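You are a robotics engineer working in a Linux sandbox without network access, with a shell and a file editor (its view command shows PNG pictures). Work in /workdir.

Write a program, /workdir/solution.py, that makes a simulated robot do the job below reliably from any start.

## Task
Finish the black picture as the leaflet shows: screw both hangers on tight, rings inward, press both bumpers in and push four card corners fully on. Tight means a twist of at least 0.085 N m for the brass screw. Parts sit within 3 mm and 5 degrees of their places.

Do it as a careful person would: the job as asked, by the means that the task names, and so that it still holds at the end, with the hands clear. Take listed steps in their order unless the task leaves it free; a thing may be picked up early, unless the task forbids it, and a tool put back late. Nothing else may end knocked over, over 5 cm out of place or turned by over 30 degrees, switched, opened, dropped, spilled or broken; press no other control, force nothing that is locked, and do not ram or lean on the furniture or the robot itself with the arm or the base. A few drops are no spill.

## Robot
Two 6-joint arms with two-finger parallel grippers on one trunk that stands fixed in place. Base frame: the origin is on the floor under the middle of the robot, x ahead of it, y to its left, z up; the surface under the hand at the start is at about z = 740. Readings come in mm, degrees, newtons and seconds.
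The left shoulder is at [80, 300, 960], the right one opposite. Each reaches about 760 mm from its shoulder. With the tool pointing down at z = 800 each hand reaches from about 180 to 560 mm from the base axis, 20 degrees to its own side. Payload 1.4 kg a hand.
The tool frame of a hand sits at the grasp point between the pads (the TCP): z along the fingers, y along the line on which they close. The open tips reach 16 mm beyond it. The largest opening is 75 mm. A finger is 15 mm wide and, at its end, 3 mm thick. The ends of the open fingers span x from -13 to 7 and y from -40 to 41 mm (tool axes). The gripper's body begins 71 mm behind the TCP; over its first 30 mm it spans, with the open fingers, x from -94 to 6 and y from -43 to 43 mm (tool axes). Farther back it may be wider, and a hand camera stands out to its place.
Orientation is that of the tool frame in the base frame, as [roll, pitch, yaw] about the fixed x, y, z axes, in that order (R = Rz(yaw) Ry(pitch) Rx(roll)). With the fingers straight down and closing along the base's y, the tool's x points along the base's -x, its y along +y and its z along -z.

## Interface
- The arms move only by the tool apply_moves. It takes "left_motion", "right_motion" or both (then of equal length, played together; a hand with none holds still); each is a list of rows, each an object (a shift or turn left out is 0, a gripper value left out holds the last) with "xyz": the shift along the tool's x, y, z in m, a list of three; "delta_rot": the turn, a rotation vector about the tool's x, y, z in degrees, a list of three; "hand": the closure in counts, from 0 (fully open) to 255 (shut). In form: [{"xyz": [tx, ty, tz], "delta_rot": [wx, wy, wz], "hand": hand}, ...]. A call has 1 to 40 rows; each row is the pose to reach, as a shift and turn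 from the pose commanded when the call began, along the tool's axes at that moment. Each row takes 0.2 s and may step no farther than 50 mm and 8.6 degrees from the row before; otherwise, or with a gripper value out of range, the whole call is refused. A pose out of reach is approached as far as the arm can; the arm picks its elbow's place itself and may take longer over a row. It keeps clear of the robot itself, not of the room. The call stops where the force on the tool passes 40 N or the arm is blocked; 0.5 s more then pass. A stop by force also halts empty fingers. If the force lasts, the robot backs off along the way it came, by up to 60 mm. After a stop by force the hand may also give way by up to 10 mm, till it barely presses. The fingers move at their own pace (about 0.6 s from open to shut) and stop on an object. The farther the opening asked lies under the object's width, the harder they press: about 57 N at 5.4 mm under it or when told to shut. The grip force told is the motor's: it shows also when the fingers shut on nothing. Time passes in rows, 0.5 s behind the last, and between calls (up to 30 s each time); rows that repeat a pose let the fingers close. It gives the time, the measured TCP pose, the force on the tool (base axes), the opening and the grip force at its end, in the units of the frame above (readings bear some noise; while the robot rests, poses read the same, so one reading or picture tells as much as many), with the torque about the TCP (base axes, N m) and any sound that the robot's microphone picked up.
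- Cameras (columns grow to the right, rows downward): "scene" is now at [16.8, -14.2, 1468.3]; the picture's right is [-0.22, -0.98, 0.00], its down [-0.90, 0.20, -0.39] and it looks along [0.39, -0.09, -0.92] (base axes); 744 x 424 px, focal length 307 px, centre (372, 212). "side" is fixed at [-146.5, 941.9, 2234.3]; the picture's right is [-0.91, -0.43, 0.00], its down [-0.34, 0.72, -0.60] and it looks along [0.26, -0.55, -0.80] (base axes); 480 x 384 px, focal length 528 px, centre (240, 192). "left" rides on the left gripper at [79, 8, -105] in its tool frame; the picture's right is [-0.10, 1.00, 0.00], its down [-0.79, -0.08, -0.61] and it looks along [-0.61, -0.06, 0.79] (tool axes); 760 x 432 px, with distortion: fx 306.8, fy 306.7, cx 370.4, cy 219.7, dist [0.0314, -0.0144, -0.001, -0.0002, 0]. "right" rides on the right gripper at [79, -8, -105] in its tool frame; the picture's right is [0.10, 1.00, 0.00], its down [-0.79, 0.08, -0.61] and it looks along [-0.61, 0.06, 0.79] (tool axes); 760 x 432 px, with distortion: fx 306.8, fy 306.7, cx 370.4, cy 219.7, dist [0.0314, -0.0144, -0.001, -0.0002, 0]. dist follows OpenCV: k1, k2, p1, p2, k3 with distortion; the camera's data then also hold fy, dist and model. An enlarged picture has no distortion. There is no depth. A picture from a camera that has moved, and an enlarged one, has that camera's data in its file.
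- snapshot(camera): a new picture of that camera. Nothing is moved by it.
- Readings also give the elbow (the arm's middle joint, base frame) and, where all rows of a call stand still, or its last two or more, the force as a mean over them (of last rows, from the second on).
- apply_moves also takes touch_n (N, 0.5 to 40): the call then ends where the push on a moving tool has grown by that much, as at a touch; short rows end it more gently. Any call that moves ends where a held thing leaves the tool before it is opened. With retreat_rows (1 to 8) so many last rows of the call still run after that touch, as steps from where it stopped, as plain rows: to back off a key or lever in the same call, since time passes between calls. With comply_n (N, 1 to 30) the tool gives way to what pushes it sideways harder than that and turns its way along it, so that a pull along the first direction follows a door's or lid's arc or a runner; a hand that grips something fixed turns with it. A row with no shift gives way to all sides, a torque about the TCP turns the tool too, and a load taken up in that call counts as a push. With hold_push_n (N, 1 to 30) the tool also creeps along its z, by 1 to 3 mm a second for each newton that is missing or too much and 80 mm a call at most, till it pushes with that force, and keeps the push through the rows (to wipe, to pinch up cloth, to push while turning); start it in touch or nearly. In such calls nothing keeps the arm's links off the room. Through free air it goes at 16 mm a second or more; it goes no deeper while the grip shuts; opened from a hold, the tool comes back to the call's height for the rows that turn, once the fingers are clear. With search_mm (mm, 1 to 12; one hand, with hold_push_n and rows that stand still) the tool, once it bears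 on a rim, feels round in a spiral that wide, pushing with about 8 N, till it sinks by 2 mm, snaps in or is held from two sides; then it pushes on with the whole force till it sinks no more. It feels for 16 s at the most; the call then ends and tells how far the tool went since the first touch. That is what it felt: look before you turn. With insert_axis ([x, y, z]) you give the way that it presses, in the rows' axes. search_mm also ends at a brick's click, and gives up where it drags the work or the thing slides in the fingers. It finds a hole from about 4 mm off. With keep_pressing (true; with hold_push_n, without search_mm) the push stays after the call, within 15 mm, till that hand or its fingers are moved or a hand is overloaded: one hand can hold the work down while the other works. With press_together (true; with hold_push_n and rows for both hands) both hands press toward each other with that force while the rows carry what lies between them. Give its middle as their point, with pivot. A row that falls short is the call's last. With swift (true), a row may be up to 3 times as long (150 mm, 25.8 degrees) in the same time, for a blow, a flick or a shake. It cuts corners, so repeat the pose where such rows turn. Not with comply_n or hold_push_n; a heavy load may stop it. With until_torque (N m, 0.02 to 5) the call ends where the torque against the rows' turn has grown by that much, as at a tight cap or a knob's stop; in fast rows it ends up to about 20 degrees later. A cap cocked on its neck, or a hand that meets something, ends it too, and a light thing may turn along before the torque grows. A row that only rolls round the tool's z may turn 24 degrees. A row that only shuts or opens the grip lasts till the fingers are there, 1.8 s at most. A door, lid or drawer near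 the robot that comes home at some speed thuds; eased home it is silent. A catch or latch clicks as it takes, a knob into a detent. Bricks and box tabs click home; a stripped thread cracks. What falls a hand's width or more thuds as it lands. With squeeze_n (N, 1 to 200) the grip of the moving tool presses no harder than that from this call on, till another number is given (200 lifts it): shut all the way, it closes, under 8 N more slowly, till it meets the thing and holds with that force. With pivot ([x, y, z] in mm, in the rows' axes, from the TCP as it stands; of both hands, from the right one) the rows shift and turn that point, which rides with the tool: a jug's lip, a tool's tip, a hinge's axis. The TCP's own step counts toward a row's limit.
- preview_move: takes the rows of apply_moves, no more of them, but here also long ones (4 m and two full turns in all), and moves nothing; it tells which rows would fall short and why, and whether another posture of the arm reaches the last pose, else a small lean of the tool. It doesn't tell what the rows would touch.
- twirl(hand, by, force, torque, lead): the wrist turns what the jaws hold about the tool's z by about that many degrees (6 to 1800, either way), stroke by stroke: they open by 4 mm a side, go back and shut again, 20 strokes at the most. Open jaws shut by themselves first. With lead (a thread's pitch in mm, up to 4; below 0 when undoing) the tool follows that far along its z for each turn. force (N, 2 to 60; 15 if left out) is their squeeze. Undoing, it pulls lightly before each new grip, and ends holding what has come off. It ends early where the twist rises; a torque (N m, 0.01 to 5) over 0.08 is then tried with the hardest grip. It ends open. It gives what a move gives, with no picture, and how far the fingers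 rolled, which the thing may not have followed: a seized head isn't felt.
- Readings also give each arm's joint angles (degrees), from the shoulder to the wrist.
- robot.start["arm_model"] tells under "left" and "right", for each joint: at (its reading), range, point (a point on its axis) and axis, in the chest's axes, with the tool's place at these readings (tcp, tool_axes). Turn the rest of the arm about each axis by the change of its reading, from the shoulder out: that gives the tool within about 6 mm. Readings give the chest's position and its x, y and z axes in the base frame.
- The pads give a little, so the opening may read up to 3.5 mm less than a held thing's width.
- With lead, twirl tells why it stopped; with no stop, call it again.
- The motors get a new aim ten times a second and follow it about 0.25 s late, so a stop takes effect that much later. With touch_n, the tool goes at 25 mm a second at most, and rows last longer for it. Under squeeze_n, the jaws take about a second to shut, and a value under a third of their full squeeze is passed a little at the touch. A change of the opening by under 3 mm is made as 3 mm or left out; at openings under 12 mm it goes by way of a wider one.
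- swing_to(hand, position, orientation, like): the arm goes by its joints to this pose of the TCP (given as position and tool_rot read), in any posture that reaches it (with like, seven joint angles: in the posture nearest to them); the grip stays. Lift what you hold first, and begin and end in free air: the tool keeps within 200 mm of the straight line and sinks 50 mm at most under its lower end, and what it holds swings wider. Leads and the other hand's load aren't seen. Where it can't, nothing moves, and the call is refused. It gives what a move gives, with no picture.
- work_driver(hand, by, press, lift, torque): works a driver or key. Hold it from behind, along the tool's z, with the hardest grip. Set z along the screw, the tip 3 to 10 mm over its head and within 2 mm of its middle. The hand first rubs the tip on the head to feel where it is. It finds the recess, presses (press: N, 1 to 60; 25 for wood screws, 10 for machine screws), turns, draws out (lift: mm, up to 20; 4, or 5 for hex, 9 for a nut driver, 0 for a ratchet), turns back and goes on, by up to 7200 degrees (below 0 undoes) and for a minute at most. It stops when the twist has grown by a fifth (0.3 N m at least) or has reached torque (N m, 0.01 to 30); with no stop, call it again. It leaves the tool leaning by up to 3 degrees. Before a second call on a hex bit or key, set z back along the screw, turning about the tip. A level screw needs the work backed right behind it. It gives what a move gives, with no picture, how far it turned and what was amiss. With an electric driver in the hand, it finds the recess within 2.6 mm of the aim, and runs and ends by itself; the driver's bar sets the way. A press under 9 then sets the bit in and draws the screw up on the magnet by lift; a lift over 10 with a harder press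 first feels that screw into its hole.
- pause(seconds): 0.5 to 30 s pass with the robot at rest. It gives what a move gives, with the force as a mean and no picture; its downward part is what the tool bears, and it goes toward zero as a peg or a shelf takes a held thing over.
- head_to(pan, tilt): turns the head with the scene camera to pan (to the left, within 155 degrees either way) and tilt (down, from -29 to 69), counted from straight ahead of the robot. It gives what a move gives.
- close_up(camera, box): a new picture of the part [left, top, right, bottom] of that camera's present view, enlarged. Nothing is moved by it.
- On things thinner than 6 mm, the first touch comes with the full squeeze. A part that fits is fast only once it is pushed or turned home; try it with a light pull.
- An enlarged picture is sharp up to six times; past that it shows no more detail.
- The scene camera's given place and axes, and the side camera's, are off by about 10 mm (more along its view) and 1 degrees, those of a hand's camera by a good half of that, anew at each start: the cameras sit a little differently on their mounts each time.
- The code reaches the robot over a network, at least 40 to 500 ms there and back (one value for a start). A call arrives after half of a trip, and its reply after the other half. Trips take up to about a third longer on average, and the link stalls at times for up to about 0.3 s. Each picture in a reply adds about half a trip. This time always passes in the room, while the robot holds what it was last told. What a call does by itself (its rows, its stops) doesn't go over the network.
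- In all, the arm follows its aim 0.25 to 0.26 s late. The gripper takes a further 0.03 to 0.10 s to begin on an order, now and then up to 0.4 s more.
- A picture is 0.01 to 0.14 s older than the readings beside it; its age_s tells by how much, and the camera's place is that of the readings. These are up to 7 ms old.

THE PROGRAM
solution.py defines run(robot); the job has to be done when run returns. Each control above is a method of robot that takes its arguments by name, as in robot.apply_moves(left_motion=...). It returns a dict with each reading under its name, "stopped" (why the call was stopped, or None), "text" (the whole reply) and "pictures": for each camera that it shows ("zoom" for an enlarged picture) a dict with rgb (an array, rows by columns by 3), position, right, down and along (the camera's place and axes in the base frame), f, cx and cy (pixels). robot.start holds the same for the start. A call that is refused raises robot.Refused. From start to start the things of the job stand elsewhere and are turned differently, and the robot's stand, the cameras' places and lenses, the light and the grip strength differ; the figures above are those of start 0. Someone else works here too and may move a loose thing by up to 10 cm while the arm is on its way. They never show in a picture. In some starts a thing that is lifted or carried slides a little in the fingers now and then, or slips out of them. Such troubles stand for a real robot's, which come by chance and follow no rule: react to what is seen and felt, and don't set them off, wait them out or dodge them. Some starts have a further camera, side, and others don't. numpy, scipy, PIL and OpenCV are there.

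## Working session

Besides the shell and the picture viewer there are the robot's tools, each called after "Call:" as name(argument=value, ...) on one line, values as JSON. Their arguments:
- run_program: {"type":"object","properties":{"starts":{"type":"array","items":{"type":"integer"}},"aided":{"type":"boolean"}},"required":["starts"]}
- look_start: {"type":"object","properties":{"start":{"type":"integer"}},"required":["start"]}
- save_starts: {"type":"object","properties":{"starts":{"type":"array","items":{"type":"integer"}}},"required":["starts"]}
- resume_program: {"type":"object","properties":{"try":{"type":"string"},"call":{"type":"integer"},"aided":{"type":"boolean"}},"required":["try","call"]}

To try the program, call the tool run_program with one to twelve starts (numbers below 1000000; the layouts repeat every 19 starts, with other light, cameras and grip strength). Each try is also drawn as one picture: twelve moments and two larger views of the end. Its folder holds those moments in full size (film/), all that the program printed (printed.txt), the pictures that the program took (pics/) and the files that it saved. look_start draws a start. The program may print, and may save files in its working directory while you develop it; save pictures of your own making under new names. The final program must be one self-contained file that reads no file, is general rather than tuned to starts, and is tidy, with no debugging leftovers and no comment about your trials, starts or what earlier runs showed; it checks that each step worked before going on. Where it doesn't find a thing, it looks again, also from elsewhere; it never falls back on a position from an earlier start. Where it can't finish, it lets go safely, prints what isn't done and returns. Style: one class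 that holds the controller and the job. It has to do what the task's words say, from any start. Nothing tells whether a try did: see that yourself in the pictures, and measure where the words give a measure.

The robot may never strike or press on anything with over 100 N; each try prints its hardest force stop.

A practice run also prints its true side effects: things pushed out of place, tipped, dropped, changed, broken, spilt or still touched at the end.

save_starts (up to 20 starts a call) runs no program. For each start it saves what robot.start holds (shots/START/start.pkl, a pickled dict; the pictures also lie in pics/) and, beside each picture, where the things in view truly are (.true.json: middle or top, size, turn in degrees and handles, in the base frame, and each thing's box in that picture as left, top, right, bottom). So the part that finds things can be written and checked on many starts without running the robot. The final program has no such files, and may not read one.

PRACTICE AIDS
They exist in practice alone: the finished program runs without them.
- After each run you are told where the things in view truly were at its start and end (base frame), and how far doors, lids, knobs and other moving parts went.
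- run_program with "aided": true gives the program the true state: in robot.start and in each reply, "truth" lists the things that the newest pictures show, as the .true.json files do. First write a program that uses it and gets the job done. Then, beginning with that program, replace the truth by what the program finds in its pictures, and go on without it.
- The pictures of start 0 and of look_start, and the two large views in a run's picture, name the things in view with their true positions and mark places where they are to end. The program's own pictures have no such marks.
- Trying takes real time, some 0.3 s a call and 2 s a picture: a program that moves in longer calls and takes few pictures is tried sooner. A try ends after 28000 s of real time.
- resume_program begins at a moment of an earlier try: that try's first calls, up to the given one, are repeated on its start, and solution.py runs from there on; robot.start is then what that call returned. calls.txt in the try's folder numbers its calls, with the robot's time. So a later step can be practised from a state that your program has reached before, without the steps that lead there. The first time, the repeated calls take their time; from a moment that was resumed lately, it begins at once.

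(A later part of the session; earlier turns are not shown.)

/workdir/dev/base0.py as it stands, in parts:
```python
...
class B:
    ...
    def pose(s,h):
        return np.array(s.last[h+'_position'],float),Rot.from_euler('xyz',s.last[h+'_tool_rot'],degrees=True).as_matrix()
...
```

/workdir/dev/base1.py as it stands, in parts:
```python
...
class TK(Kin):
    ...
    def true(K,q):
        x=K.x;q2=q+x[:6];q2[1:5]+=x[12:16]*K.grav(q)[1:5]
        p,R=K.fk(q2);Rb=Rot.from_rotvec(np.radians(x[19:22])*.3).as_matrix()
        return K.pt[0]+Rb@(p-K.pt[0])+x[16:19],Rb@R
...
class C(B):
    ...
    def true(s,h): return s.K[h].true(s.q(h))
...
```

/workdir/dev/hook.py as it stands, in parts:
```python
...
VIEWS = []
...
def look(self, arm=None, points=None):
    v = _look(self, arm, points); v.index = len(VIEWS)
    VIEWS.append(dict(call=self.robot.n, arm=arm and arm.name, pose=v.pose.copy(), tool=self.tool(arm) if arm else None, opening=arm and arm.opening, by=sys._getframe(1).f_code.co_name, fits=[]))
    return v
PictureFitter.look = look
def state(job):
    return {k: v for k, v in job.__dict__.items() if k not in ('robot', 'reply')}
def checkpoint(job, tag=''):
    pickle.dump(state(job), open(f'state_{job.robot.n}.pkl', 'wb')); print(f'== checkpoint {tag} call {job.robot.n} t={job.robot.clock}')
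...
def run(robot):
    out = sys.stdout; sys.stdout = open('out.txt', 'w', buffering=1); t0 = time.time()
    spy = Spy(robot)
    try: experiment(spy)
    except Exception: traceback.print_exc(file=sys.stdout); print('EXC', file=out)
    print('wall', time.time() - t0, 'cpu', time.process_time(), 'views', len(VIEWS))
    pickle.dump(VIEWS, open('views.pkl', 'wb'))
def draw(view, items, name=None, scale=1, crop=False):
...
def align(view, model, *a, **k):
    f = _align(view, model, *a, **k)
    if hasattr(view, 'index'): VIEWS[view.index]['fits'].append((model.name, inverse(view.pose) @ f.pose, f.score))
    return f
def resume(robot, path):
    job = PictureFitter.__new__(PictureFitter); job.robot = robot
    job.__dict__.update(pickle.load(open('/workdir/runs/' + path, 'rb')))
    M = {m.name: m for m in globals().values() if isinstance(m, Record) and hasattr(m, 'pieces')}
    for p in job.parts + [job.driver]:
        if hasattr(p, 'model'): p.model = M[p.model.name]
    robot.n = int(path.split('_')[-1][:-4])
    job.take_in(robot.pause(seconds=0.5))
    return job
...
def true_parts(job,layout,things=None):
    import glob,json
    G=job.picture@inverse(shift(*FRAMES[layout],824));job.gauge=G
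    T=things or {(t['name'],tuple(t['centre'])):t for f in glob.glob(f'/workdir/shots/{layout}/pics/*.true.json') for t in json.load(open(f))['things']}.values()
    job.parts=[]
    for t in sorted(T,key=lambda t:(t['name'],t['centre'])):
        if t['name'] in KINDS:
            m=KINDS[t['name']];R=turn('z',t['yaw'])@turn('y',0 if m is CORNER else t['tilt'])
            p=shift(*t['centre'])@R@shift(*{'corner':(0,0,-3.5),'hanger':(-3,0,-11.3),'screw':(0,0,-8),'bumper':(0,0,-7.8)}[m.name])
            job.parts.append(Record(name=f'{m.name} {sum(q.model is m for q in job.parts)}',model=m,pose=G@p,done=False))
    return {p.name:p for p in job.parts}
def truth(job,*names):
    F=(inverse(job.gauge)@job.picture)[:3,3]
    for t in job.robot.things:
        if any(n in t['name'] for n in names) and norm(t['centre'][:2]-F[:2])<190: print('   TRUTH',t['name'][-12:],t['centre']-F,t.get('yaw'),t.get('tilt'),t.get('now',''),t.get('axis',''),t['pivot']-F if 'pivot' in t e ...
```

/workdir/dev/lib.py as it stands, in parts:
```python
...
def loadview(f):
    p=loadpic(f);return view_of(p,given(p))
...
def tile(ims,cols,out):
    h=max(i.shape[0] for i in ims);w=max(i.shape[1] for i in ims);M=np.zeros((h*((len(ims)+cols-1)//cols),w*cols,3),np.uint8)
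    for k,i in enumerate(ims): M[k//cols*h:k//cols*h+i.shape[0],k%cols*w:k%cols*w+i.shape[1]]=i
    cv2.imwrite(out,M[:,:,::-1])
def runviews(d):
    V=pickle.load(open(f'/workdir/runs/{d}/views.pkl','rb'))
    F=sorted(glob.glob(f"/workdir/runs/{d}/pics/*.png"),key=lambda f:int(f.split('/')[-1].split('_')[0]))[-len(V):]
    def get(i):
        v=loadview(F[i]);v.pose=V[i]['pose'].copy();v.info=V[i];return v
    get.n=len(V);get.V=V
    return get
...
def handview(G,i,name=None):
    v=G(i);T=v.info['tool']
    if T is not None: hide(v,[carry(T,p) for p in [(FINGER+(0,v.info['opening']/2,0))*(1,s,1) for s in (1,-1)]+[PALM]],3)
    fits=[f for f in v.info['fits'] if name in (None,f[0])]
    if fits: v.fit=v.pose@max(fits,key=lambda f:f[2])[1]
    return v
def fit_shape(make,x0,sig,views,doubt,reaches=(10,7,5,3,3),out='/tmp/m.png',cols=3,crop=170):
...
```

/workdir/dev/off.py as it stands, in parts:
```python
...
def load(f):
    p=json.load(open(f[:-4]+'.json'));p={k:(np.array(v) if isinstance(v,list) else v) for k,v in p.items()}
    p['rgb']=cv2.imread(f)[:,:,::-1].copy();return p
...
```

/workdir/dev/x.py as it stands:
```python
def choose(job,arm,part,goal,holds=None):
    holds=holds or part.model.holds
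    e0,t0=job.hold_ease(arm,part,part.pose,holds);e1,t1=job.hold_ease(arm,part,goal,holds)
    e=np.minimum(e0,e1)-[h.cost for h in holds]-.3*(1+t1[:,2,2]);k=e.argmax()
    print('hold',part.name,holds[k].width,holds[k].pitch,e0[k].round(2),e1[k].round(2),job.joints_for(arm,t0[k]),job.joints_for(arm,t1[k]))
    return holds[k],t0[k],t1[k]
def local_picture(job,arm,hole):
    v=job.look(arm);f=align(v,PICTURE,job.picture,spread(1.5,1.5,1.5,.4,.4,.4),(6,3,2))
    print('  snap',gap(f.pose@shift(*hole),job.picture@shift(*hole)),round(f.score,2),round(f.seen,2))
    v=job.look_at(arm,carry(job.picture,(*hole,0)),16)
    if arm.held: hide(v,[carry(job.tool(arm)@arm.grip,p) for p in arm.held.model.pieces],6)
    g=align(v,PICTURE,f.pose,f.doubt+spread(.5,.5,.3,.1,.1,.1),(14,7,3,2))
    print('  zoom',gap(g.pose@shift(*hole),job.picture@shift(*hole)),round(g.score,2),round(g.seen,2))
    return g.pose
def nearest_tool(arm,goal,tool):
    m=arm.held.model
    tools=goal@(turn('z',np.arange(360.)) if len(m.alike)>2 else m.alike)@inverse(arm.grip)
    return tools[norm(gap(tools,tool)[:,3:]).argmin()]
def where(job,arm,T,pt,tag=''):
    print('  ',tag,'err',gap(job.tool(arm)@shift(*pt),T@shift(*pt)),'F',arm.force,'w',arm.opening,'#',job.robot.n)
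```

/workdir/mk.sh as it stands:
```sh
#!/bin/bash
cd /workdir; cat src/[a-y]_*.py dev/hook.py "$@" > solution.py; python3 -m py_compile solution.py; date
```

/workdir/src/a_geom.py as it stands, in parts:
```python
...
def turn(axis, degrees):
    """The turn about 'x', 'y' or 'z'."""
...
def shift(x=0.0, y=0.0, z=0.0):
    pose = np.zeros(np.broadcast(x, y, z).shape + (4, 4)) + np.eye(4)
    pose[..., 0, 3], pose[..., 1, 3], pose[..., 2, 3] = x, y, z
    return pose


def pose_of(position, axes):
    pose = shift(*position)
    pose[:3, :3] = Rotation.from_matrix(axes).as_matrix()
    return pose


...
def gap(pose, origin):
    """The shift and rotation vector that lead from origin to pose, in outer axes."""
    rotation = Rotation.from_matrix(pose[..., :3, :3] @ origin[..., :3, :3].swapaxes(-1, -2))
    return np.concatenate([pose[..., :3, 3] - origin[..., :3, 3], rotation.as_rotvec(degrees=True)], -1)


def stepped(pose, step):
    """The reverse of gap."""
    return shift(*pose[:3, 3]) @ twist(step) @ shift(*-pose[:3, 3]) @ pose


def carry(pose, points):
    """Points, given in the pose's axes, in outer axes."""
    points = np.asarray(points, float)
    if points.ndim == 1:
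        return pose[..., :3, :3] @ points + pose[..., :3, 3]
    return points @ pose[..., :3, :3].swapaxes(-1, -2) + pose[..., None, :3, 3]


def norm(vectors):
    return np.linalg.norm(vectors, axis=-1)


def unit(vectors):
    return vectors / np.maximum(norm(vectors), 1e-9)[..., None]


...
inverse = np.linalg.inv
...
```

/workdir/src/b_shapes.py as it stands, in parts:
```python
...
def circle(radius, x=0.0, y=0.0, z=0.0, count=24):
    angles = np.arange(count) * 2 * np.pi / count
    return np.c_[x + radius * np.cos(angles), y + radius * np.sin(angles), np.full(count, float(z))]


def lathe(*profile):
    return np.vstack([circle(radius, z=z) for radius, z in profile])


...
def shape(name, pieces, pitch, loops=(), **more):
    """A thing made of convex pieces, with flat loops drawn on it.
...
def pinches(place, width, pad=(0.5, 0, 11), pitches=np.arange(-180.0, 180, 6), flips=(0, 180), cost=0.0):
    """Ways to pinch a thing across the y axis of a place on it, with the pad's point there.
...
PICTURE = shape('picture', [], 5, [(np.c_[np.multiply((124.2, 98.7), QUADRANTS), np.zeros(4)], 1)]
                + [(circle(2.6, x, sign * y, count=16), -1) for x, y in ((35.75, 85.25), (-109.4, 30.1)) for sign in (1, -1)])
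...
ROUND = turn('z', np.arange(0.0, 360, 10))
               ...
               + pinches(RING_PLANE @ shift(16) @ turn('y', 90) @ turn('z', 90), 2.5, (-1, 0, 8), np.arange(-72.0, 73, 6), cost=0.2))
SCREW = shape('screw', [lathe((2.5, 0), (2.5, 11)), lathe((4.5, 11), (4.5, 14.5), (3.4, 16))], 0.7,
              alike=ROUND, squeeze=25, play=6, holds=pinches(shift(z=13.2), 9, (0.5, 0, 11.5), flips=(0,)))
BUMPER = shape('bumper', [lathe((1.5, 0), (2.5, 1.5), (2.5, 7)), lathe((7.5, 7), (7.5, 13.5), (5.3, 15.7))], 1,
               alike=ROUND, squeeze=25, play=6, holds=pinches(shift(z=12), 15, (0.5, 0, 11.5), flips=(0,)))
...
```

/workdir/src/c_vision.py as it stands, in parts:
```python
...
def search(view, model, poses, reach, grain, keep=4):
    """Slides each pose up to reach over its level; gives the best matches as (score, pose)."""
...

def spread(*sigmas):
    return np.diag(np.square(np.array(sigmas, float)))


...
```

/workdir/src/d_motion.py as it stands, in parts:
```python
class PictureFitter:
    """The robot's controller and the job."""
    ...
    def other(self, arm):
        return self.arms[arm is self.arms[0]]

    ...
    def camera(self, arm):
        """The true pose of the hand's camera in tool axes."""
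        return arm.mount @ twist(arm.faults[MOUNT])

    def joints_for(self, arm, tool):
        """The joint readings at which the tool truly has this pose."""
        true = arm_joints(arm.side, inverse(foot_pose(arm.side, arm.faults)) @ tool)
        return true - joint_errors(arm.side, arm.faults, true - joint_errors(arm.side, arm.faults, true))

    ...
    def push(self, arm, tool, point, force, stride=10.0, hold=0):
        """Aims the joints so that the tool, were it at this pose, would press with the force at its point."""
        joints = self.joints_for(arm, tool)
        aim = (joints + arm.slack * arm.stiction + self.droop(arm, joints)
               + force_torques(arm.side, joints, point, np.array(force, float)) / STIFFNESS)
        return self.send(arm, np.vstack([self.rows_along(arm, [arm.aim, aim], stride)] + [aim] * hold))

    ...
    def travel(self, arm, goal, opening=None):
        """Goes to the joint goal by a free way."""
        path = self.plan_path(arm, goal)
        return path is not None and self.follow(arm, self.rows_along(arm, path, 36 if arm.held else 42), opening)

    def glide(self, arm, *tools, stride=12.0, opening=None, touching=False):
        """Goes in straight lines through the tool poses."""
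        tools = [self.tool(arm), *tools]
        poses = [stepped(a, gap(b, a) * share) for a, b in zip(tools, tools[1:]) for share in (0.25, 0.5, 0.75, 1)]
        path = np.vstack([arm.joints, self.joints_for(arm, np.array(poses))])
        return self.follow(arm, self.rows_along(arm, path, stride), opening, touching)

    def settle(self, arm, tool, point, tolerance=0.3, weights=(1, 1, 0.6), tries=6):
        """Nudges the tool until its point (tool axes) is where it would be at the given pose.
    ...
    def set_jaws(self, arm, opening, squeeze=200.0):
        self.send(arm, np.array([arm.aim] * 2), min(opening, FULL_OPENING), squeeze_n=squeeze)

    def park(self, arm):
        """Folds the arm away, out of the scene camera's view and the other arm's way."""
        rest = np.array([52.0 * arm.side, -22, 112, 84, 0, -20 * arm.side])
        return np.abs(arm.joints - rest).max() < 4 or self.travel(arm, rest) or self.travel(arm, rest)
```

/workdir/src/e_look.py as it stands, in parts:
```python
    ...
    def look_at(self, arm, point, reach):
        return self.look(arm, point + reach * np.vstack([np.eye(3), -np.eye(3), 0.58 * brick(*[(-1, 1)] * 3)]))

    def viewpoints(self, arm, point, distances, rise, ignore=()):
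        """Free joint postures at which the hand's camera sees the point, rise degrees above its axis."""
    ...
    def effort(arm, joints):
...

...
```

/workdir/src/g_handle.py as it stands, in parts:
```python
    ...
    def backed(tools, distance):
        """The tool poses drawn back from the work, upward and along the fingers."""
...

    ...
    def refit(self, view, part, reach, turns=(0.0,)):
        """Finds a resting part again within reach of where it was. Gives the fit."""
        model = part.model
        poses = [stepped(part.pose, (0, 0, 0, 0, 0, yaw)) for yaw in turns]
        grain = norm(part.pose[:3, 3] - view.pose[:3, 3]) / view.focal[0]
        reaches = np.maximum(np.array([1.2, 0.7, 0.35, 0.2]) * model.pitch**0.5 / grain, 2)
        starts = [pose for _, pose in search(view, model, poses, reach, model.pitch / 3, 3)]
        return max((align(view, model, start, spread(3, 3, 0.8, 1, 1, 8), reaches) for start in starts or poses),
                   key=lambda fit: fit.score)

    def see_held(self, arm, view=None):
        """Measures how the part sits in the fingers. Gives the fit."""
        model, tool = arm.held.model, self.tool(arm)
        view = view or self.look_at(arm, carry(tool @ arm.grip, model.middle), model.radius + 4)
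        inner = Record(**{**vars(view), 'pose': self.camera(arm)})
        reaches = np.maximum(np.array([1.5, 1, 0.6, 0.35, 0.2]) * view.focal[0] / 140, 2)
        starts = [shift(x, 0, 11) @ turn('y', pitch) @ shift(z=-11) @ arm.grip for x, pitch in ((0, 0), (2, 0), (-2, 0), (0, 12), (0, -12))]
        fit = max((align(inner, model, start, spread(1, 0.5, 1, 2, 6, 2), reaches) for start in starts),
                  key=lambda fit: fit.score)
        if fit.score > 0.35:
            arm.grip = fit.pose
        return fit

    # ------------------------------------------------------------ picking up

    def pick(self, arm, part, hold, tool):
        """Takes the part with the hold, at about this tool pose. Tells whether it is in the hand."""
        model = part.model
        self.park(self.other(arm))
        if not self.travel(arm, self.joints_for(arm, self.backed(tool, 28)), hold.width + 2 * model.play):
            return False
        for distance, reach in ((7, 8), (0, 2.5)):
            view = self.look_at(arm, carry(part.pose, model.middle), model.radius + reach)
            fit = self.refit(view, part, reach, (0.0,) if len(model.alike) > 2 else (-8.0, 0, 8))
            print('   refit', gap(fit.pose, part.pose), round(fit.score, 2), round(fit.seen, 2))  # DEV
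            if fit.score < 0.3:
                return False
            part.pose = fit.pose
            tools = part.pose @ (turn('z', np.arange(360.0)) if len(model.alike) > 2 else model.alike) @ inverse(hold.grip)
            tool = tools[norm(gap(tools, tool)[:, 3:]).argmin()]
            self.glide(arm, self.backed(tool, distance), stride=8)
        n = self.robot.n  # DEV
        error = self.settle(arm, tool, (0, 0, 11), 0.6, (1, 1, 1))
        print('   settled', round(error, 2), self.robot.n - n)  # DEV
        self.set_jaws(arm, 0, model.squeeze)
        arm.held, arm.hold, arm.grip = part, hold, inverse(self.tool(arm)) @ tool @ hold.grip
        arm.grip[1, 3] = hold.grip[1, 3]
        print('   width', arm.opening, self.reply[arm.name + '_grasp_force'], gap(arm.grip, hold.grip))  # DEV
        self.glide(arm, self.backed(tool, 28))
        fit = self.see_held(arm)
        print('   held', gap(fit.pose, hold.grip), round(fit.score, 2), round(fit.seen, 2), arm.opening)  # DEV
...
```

View /tmp/m.png

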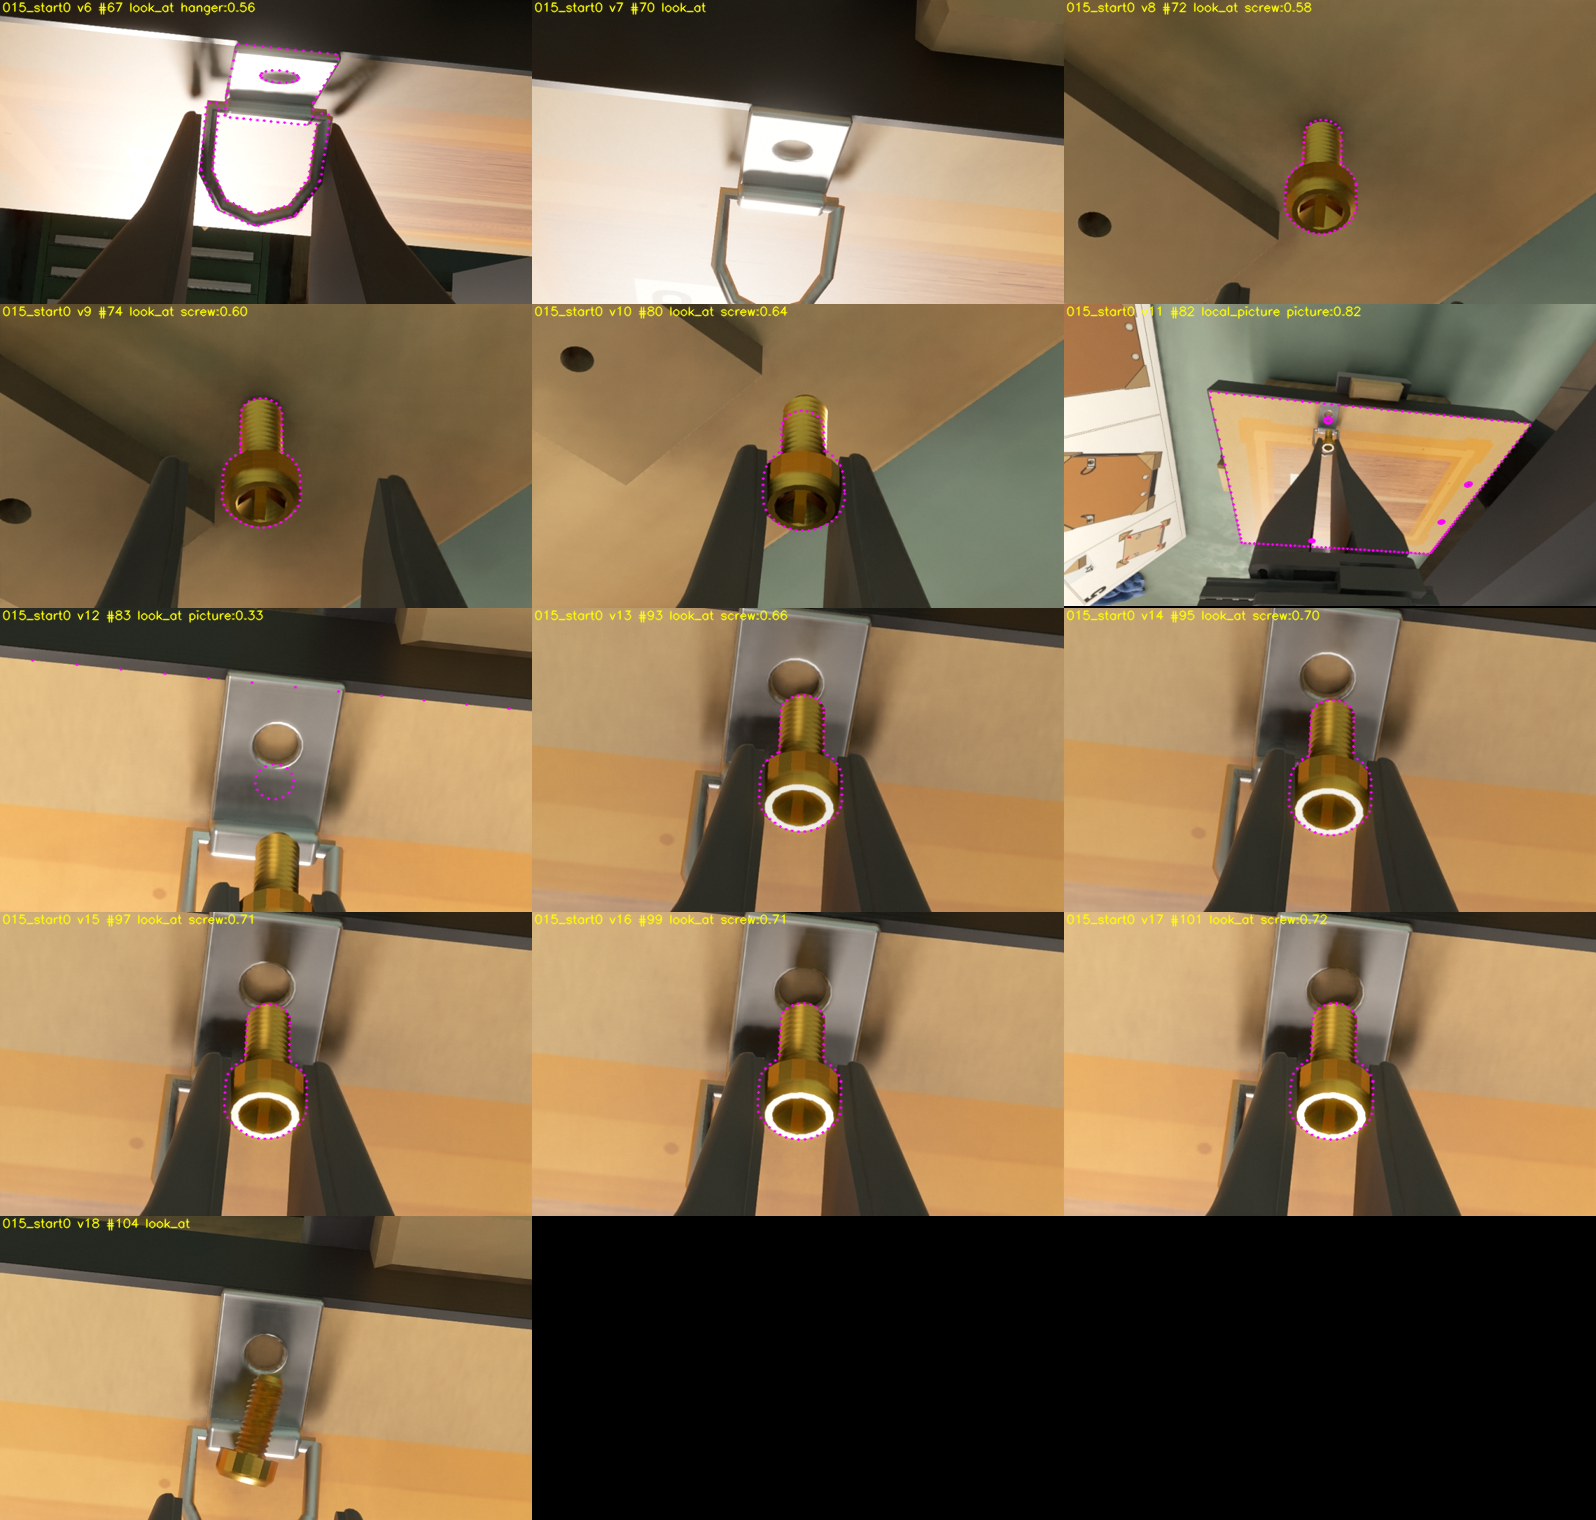

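```bash
cd /workdir && python3 - <<'E'
import json,glob
seen=set()
for f in glob.glob('shots/0/pics/*.true.json'):
    for t in json.load(open(f))['things']:
        if t['name'] not in seen: seen.add(t['name']);print(t)
E
cat dev/t12.py; python3 - <<'E'
exec(open('/workdir/dev/lib.py').read())
G=runviews('015_start0')
ims=[]
for i in (8,10,13,18):
    v=G(i);im=v.image.astype(np.uint8);ims.append(cv2.resize(im[90:400,270:490],None,fx=2,fy=2,interpolation=cv2.INTER_CUBIC))
tile(ims,4,'/tmp/m.png')
E
```

```text
{'name': 'corner protector', 'centre': [275.0, 308.0, 754.0], 'size': [52.0, 52.0, 27.0], 'yaw': 175.0, 'tilt': 90, 'foot_top_z': [717.0, 791.0], 'box': [197, 279, 221, 297]}
{'name': 'strap hanger', 'centre': [227.0, -336.0, 762.0], 'size': [37.0, 25.0, 23.0], 'yaw': 23.0, 'tilt': 0, 'foot_top_z': [751.0, 774.0]}
{'name': 'brass screw', 'centre': [311.0, -306.0, 759.0], 'size': [9.0, 9.0, 16.0], 'yaw': 37.0, 'tilt': 0, 'foot_top_z': [751.0, 767.0]}
{'name': 'wall bumper', 'centre': [441.0, -325.0, 759.0], 'size': [15.0, 15.0, 16.0], 'yaw': -62.0, 'tilt': 0, 'foot_top_z': [751.0, 767.0]}
{'name': 'electric cross screwdriver', 'centre': [430.0, -410.0, 910.0], 'size': [42.0, 42.0, 134.0], 'yaw': -90.0, 'tilt': 0, 'foot_top_z': [843.0, 977.0], 'box': [256, 95, 268, 103]}
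{'name': 'way bar (green end pushed in: it drives in; red: o', 'centre': [425.0, -410.0, 859.0], 'moves': 'slides', 'axis': [-1.0, 0.0, 0.0], 'now': 5.0, 'shut_open': [-5.0, 5.0]}
{'name': 'black picture frame', 'centre': [350.0, -66.0, 813.0], 'size': [200.0, 250.0, 22.0], 'yaw': -90.0, 'tilt': 0, 'foot_top_z': [802.0, 824.0], 'box': [207, 149, 286, 204]}
{'name': 'corner board', 'centre': [329.0, 253.0, 745.0], 'size': [220.0, 240.0, 11.0], 'yaw': -95.0, 'tilt': 0, 'foot_top_z': [740.0, 751.0], 'box': [151, 227, 252, 315]}
{'name': 'electric cross screwdriver shaft', 'centre': [430.0, -411.0, 806.0], 'moves': 'turns', 'axis': [0.0, 0.01, 1.0], 'pivot': [430.0, -411.0, 757.0], 'now': -0.0, 'shut_open': [0.0, 360.0]}
{'name': 'picture cradle', 'centre': [350.0, -66.0, 777.0], 'size': [226.0, 276.0, 74.0], 'yaw': -90.0, 'tilt': 0, 'foot_top_z': [740.0, 814.0], 'box': [204, 158, 280, 216]}
exec(open('/workdir/dev/lib.py').read())
G=runviews('014_start0');views=[handview(G,i,'hanger') for i in (0,1,2,5,8,9,10)]
C=pickle.load(open('dev/cams5.pkl','rb'))
def make(x0,t,b0,b1,bh,bw,rx,rz,ang,w,s,mx,my,top,r,hole):
    RP=shift(rx,0,rz)@turn('y',-ang);R=carry(RP,[[0,-w,0],[s,-w,0],[mx,-my,0],[top,0,0],[mx,my,0],[s,w,0],[0,w,0],[0,-w,0]])
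    return shape('hanger',[brick((x0,14),(-7.5,7.5),(0,t)),np.vstack([brick((b0,b1),(-bw,bw),(.8,bh-.8)),brick((b0+.8,b1-.8),(-bw,bw),(0,bh))])]+wire(R,r),1.2,[(circle(hole,z=t,count=16),0)])
x0=dict(x0=-9,t=1.2,b0=12,b1=16,bh=4,bw=7.5,rx=14,rz=2,ang=60,w=9.7,s=12,mx=19,my=7,top=22,r=1.1,hole=3)
M=make(**x0)
for k,f in ((1,'008'),(2,'013')):
    v=loadview(f'runs/005_start0/pics/{f}_zoom.png');v.pose=(list(C.values()) if isinstance(C,dict) else C)[k]
    if isinstance(v.pose,tuple): v.pose=pose_of(*v.pose)
    v.fit=search(v,M,[shift(224,-337,751)@turn('z',23)],12,.4)[0][1];views.append(v)
fit_shape(make,x0,dict(ang=3),views,spread(1,1,.7,1,1,3))
```

View /tmp/m.png

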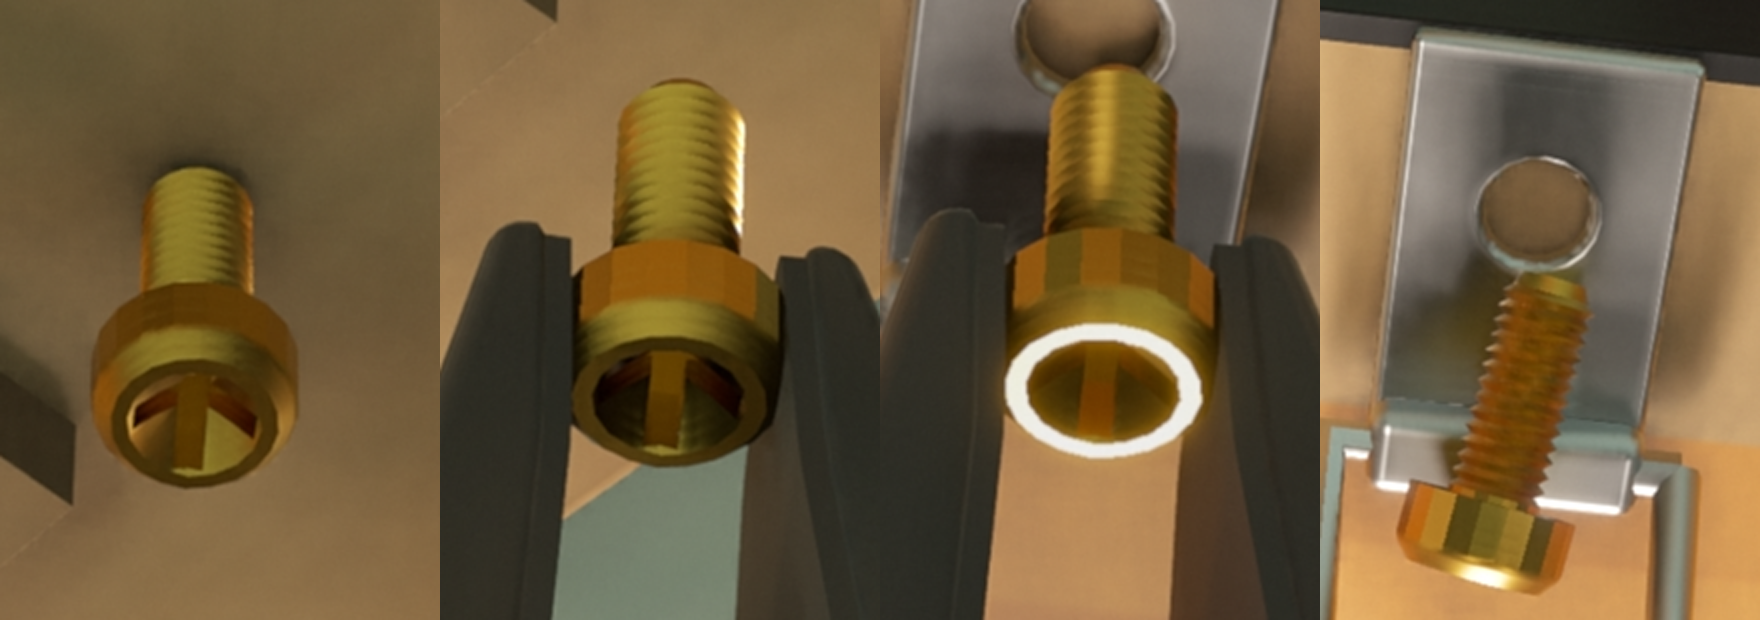

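```bash
cd /workdir && cat > dev/t14.py <<'E'
exec(open('/workdir/dev/lib.py').read())
G=runviews('015_start0');views=[handview(G,i,'screw') for i in (8,9,10,13,16,18)]
C=pickle.load(open('dev/cams5.pkl','rb'))
def make(r0,z0,r,R,z1,z2,Rt,Ri):
    return shape('screw',[lathe((r0,0),(r,z0),(r,z1)),lathe((R,z1),(R,z2),(Rt,16))],0.7,[(circle(Ri,z=16,count=16),0)])
x0=dict(r0=1.6,z0=1.3,r=2.45,R=4.3,z1=12,z2=14.8,Rt=3.6,Ri=3)
M=make(**x0)
views[2].fit=views[2].info['tool']@inverse(views[3].info['tool'])@views[3].fit
v=views[-1];P=pickle.load(open('runs/015_start0/state_104.pkl','rb'))['picture']
s=search(v,M,[P@shift(36,-81,7)@turn('z',y)@turn('y',63)@shift(z=-8) for y in range(70,115,3)],6,.3);print(s[0][0]);v.fit=s[0][1]
for k,f,p in ((19,'019',(311,-306)),(24,'024',(311,-306))):
    v=loadview(f'runs/005_start0/pics/{f}_zoom.png');v.pose=pose_of(*C[k])
    v.fit=search(v,M,[shift(*p,751)],10,.3)[0][1];views.append(v)
fit_shape(make,x0,dict(),views,spread(3,3,3,1.5,1.5,3),cols=4,crop=130)
E
python3 dev/t14.py
```

```text
0.6489670872688293
[0.8  0.78 0.86 0.86 0.83 0.46 0.8  0.84] {'r0': 1.96, 'z0': 0.75, 'r': 2.55, 'R': 4.57, 'z1': 11.83, 'z2': 14.7, 'Rt': 3.61, 'Ri': 2.89}
[[-0.46 -0.53  0.68 -0.08 -0.82  0.24]
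 [-0.55 -0.53  0.39  0.08 -0.21  0.36]
 [-0.72 -0.48  0.33  0.19  1.21  0.43]
 [ 0.02 -0.8   0.48 -1.17  0.52 -0.43]
 [ 0.01 -0.53 -0.02 -1.81 -0.   -0.  ]
 [ 0.64 -0.73  1.07  0.   -0.23  1.65]
 [ 0.74  0.22 -0.47 -0.02 -0.54  0.01]
 [ 0.21  0.12 -1.08  0.62 -0.53 -0.05]]
```

View /tmp/m.png

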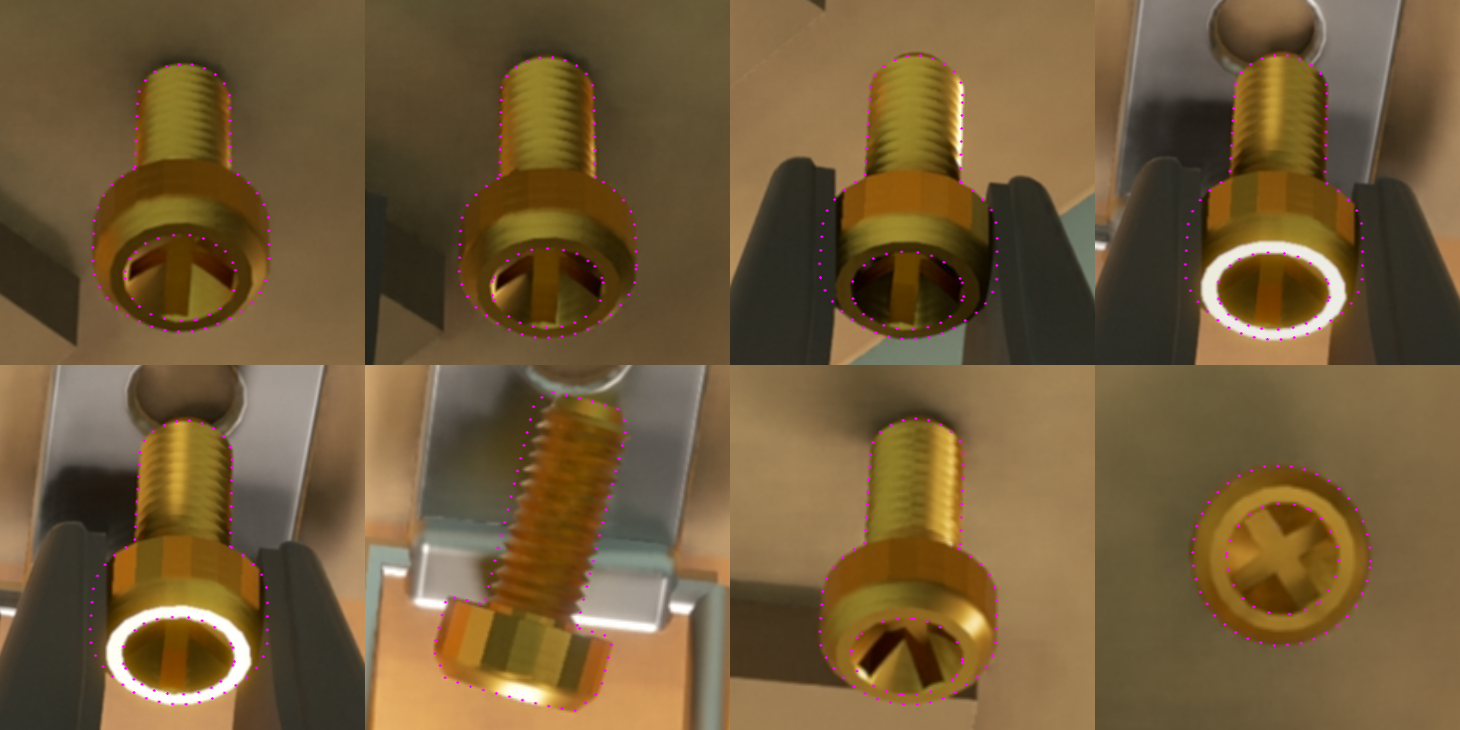

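```bash
cd /workdir && python3 - <<'E'
s=open('src/b_shapes.py').read()
a=s.index("SCREW = shape");b=s.index("BUMPER = shape")
s=s[:a]+'''SCREW = shape('screw', [lathe((1.8, 0), (2.5, 0.9), (2.5, 12)), lathe((4.5, 12), (4.5, 14.8), (3.6, 16))], 0.7,
              [(circle(2.85, z=16, count=16), 0)],
              alike=ROUND, squeeze=25, play=6, holds=pinches(shift(z=13.4), 9, (0.5, 0, 11.5), flips=(0,)))
'''+s[b:]
open('src/b_shapes.py','w').write(s)
s=open('src/c_vision.py').read()
s=s.replace('''def spread(*sigmas):''','''def merge(pose, doubt, fit, eye, scatter=0.25):
    """Weighs a pose against a fit seen from the eye, whose depth is little sure. Gives the pose and its doubt."""
    sight = np.r_[fit.pose[:3, 3] - eye, 0, 0, 0]
    noise = fit.doubt + spread(*[scatter] * 3, 0.5, 0.5, 0.5) + np.outer(sight, sight) * 0.012**2
    gain = doubt @ inverse(doubt + noise)
    return stepped(pose, gain @ gap(fit.pose, pose)), doubt - gain @ doubt


def spread(*sigmas):''')
open('src/c_vision.py','w').write(s)
s=open('src/g_handle.py').read()
s=s.replace("spread(3, 3, 0.8, 1, 1, 8)","spread(4, 4, 3, 0.7, 0.7, 8)")
a=s.index("    def see_held");
s=s[:a]+'''    def see_held(self, arm, view=None):
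        """Measures how the part sits in the fingers. Gives the fit."""
        model, tool = arm.held.model, self.tool(arm)
        view = view or self.look_at(arm, carry(tool @ arm.grip, model.middle), model.radius + 4)
        inner = Record(**{**vars(view), 'pose': self.camera(arm)})
        reaches = np.maximum(np.array([1.2, 0.8, 0.5, 0.3, 0.2]) * view.focal[0] / 140, 2)
        starts = [shift(x, 0, 11) @ turn('y', pitch) @ shift(z=-11) @ arm.grip
                  for x, pitch in ((0, 0), (2, 0), (-2, 0), (0, 12), (0, -12))]
        fits = [align(inner, model, start, spread(1, 0.5, 1, 2, 5, 2), reaches) for start in starts]
        fit = max(fits, key=lambda fit: fit.score + 0.05 * (fit is fits[0]))
        if fit.score > 0.35:
            arm.grip, _ = merge(arm.grip, spread(0.7, 0.7, 0.7, 5, 10, 5), fit, inner.pose[:3, 3], 0.05)
        return fit

    # ------------------------------------------------------------ picking up

    def pick(self, arm, part, hold, tool):
        """Takes the part with the hold, at about this tool pose. Tells whether it is in the hand."""
        model = part.model
        self.park(self.other(arm))
        if not self.travel(arm, self.joints_for(arm, shift(z=55) @ self.backed(tool, 25)), hold.width + 2 * model.play):
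            return False
        doubt = spread(6, 6, 3, 0.7, 0.7, 10)
        for distance, reach in ((12, 10), (0, 4), (0, 2)):
            view = self.look_at(arm, carry(part.pose, model.middle), model.radius + reach)
            fit = self.refit(view, part, reach, (0.0,) if len(model.alike) > 2 else (-8.0, 0, 8))
            if fit.score < 0.3:
                return False
            before = part.pose  # DEV
            part.pose, doubt = merge(part.pose, doubt + spread(0.2, 0.2, 0.2, 0.1, 0.1, 0.1), fit, view.pose[:3, 3], 0.1)
            print('   refit', gap(fit.pose, before), gap(part.pose, before), np.diag(doubt)**.5, round(fit.score, 2), round(fit.seen, 2))  # DEV
            tools = part.pose @ (turn('z', np.arange(360.0)) if len(model.alike) > 2 else model.alike) @ inverse(hold.grip)
            tool = tools[norm(gap(tools, tool)[:, 3:]).argmin()]
            if distance:
                self.glide(arm, self.backed(tool, 25), self.backed(tool, distance), stride=20)
            elif reach > 2:
                self.glide(arm, tool, stride=8)
        n = self.robot.n  # DEV
        error = self.settle(arm, tool, (0, 0, 11), 0.7, (1, 1, 1), 12)
        print('   settled', round(error, 2), self.robot.n - n)  # DEV
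        self.set_jaws(arm, 0, model.squeeze)
        arm.held, arm.hold, arm.grip = part, hold, inverse(self.tool(arm)) @ tool @ hold.grip
        arm.grip[1, 3] = hold.grip[1, 3]
        print('   width', arm.opening, self.reply[arm.name + '_grasp_force'], gap(arm.grip, hold.grip))  # DEV
        self.glide(arm, self.backed(tool, 28))
        fit = self.see_held(arm)
        print('   held', gap(fit.pose, hold.grip), gap(arm.grip, hold.grip), round(fit.score, 2), round(fit.seen, 2), arm.opening)  # DEV
        return fit.score > 0.35
'''
open('src/g_handle.py','w').write(s)
s=open('dev/hook.py').read()
s=s.replace("'hanger':(-3,0,-11.3)","'hanger':(-8.5,0,-11.3)")
s=s.replace("    robot.n = int(path","    for a in job.arms: a.__dict__.setdefault('weight', 0)\n    robot.n = int(path")
s=s.replace("def state(job):","""MOVES = []
_send = PictureFitter.send
def send(self, arm, aims, *a, **k):
    j0, a0 = arm.joints, arm.aim; r = _send(self, arm, aims, *a, **k)
    MOVES.append(dict(call=self.robot.n, side=arm.side, j0=j0, a0=a0, aims=aims, j1=arm.joints, raw=self.reply.get(arm.name + '_joint angles'), by=sys._getframe(2).f_code.co_name)); return r
PictureFitter.send = send
def state(job):""")
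s=s.replace("    pickle.dump(VIEWS, open('views.pkl', 'wb'))","    pickle.dump(VIEWS, open('views.pkl', 'wb')); pickle.dump(MOVES, open('moves.pkl', 'wb'))")
open('dev/hook.py','w').write(s)
E
cat >> dev/x.py <<'E'
def orbit(job,arm,point,n,reach,dist=(150.,190.),snap=True):
    seen=[]
    for k in range(n):
        J,C=job.viewpoints(arm,point,dist,15)
        d=unit(C[:,:3,3]-point)
        m=norm(d[:,None]-seen).min(1) if seen else d[:,2]
        i=(m-.0005*job.effort(arm,J)).argmax();seen.append(d[i])
        if job.travel(arm,J[i],75):
            if snap:
                v=job.look(arm);f=align(v,PICTURE,job.picture,spread(1.5,1.5,1.5,.4,.4,.4),(6,3,2));print('orbit',d[i],len(VIEWS),gap(f.pose@inverse(job.picture)@shift(*point),shift(*point)),round(f.score,2))
            job.look_at(arm,point,reach)
E
cat > dev/e12.py <<'E'
def experiment(robot):
    job=resume(robot,'015_start0/state_70.pkl');arm=job.arms[0];P={p.name:p for p in job.parts}
    orbit(job,arm,carry(job.picture,(36,-81,8)),6,24)
    hole=(35.75,85.25)
    part=P['screw 0'];G=shift(*hole)
    hold,t0,t1=choose(job,arm,part,job.picture@G)
    print(job.pick(arm,part,hold,t0))
    t1=nearest_tool(arm,job.picture@G,t1)
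    print(job.travel(arm,job.joints_for(arm,shift(z=25)@t1)))
    L=local_picture(job,arm,hole);T=nearest_tool(arm,L@G,t1);pt=arm.grip[:3,3]
    job.glide(arm,shift(z=5)@T);n=robot.n;print('settle',job.settle(arm,shift(z=2)@T,pt,.3,(1,1,.3),12),robot.n-n)
    print(gap(job.see_held(arm).pose,hold.grip));truth(job,'screw')
    job.T=T;checkpoint(job)
    for z in (0,-3,-6,-10):
        job.push(arm,shift(z=z)@T,pt,(0,0,0));where(job,arm,T,pt)
        print(gap(job.see_held(arm).pose,hold.grip));truth(job,'screw')
    checkpoint(job)
    job.set_jaws(arm,hold.width+10);arm.held=None;part.pose=L@G;where(job,arm,T,pt)
    job.glide(arm,job.backed(T,30));job.look_at(arm,part.pose[:3,3],25);truth(job,'screw')
    checkpoint(job)
E
./mk.sh dev/x.py dev/e12.py
```

```text
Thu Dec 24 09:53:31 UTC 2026
```

Call:
resume_program(try="015_start0", call=70, aided=true)

```text
start 0: the program ran to its end; ended at 167 s after 60 calls; force stops 0; side effects: none; picture: runs/016_start0/film.png
truly, at the start (base frame, mm): corner protector middle [275.0, 308.0, 754.0], turned 175.0 degrees; corner protector middle [267.0, 208.0, 754.0], turned 175.0 degrees; corner protector middle [382.0, 199.0, 754.0], turned 175.0 degrees; corner protector middle [391.0, 298.0, 754.0], turned 175.0 degrees; strap hanger middle [227.0, -336.0, 762.0], turned 23.0 degrees; strap hanger middle [274.0, -434.0, 762.0], turned 14.0 degrees; brass screw middle [311.0, -306.0, 759.0], turned 37.0 degrees; wall bumper middle [441.0, -325.0, 759.0], turned -62.0 degrees; brass screw middle [408.0, -333.0, 759.0], turned 83.0 degrees; wall bumper middle [249.0, -518.0, 748.0], turned -101.0 degrees; electric cross screwdriver middle [430.0, -410.0, 910.0], turned -90.0 degrees; way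 bar (green end pushed in: it drives in; red: o middle [425.0, -410.0, 859.0], slid to 5.0 (shut -5.0, open 5.0); black picture frame middle [350.0, -66.0, 813.0], turned -90.0 degrees; corner board middle [329.0, 253.0, 745.0], turned -95.0 degrees; electric cross screwdriver shaft middle [430.0, -411.0, 806.0], turned to -0.0 degrees (shut 0.0, open 360.0); picture cradle middle [350.0, -66.0, 777.0], turned -90.0 degrees
truly, at the end (base frame, mm): corner protector middle [275.0, 308.0, 754.0], turned 175.0 degrees; corner protector middle [267.0, 208.0, 754.0], turned 175.0 degrees; corner protector middle [382.0, 199.0, 754.0], turned 175.0 degrees; corner protector middle [391.0, 298.0, 754.0], turned 175.0 degrees; strap hanger middle [385.0, -149.0, 835.0], turned 88.0 degrees; brass screw middle [386.0, 18.0, 831.0], turned 49.0 degrees; wall bumper middle [249.0, -518.0, 748.0], turned -101.0 degrees; black picture frame middle [350.0, -67.0, 813.0], turned -91.0 degrees; picture cradle middle [350.0, -66.0, 777.0], turned -90.0 degrees; corner board middle [329.0, 253.0, 745.0], turned -95.0 degrees; hanger leaflet middle [669.0, -67.0, 873.0], turned -100.0 degrees; hanger board middle [345.0, -381.0, 748.0], turned -90.0 degrees; electric cross screwdriver middle [429.0, -410.0, 910.0], turned -90.0 degrees; tool block middle [430.0, -411.0, 786.0], turned -90.0 degrees
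truly, parts that move: way bar (green end pushed in: it drives in; red: o slides from -5 (shut) to 5 (open) mm: 5 at the start, 5 to 5 on the way, 5 at the end; electric cross screwdriver shaft turns from 0 (shut) to 360 (open) degrees: -0 at the start, -0.1 to -0 on the way, -0.1 at the end
```

```bash
cd /workdir && cat runs/016*/out.txt; python3 show.py '016*' 3 0.7 1 3 5 7 9 11 12 17:24
```

```text
orbit [ 0. -0.  1.] 1 [-0.61 -0.01  0.16 -0.1  -0.01  0.02] 0.78
orbit [ 0.   -0.91  0.42] 3 [-0.14  0.17  0.62 -0.12 -0.11  0.02] 0.73
orbit [-0.89 -0.16  0.42] 5 [-0.02  0.6   0.75  0.02 -0.07 -0.1 ] 0.66
orbit [-0.58  0.69  0.42] 7 [ 0.03 -0.25  1.25 -0.09 -0.24 -0.06] 0.36
orbit [0.   0.63 0.78] 9 [ 0.   -1.3   1.87 -0.21 -0.27 -0.17] 0.76
orbit [-0.4  -0.48  0.78] 11 [ 0.55  0.06  1.49  0.12  0.05 -0.06] 0.72
hold screw 0 9 -12.0 1.27 1.23 [  0.01  15.06 139.56  16.99   6.17  34.26] [44.76 44.15 72.31 52.07  0.17  2.95]
   refit [ 3.17 -1.43  2.44 -0.1  -0.55  1.2 ] [ 3.54 -1.11  1.52 -0.07 -0.32  1.19] [0.8  0.67 1.9  0.45 0.45 3.43] 0.83 1.0
   refit [-1.87  0.34  0.14  0.36 -0.22 -0.33] [-0.62  1.14 -1.39  0.19 -0.05 -0.99] [0.43 0.4  0.72 0.36 0.37 2.35] 0.76 1.0
   refit [-0.94 -0.55  1.23  0.19 -0.2  -0.09] [-0.28  0.01  0.29  0.05 -0.06 -0.06] [0.41 0.38 0.6  0.32 0.32 1.95] 0.7 1.0
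   settled 0.68 4
   width 7.9 42.6 [ 0.81  0.    0.65 -0.51  0.53  0.21]
   held [ 0.49 -0.32  0.12  1.43  0.55 -0.33] [ 0.36 -0.29  0.37  1.4   0.59 -0.33] 0.71 0.75 7.9
True
True
  snap [ 0.32  0.05  0.37 -0.16  0.13 -0.13] 0.98 0.37
  zoom [ 0.29  0.16  0.23 -0.21  0.1  -0.15] 0.63 0.12
settle 0.47753220010875563 12
[ 0.05 -0.35  0.46  1.66 -0.1  -0.25]
   TRUTH brass screw [35. 84. 10.] 50.0 1   
== checkpoint  call 119 t=157.4
    err [-0.53 -0.11 -0.69  0.3   0.11  0.04] F [-4.7 -4.6 -1.3] w 7.9 # 120
[ 0.19 -0.38  0.28  1.85 -0.05 -0.  ]
   TRUTH brass screw [36. 84.  7.] 49.0 0   
    err [-0.11 -0.19 -0.88  0.37  0.04  0.04] F [-0.4 -0.7  2.1] w 7.9 # 122
[ 0.15 -0.39  0.33  1.94 -0.1   0.25]
   TRUTH brass screw [36. 84.  7.] 49.0 0   
    err [-0.    0.21 -0.98  0.37  0.05  0.04] F [-1.3 -1.   2.6] w 7.9 # 124
[ 0.15 -0.4   0.31  1.9  -0.11  0.05]
   TRUTH brass screw [36. 84.  7.] 49.0 0   
    err [-0.38  0.74 -0.78  0.44 -0.02  0.04] F [3.4 2.8 5.2] w 7.9 # 126
[ 0.13 -0.37  0.36  1.9  -0.05  0.28]
   TRUTH brass screw [36. 84.  7.] 49.0 0   
== checkpoint  call 127 t=163.0
    err [-0.27 -0.35 -8.16  0.37  0.04  0.04] F [-0.4 -0.9  1.2] w 18.9 # 128
   TRUTH brass screw [36. 84.  7.] 49.0 0   
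== checkpoint  call 130 t=166.5
wall 100.64077186584473 cpu 2.219084079 views 24
```

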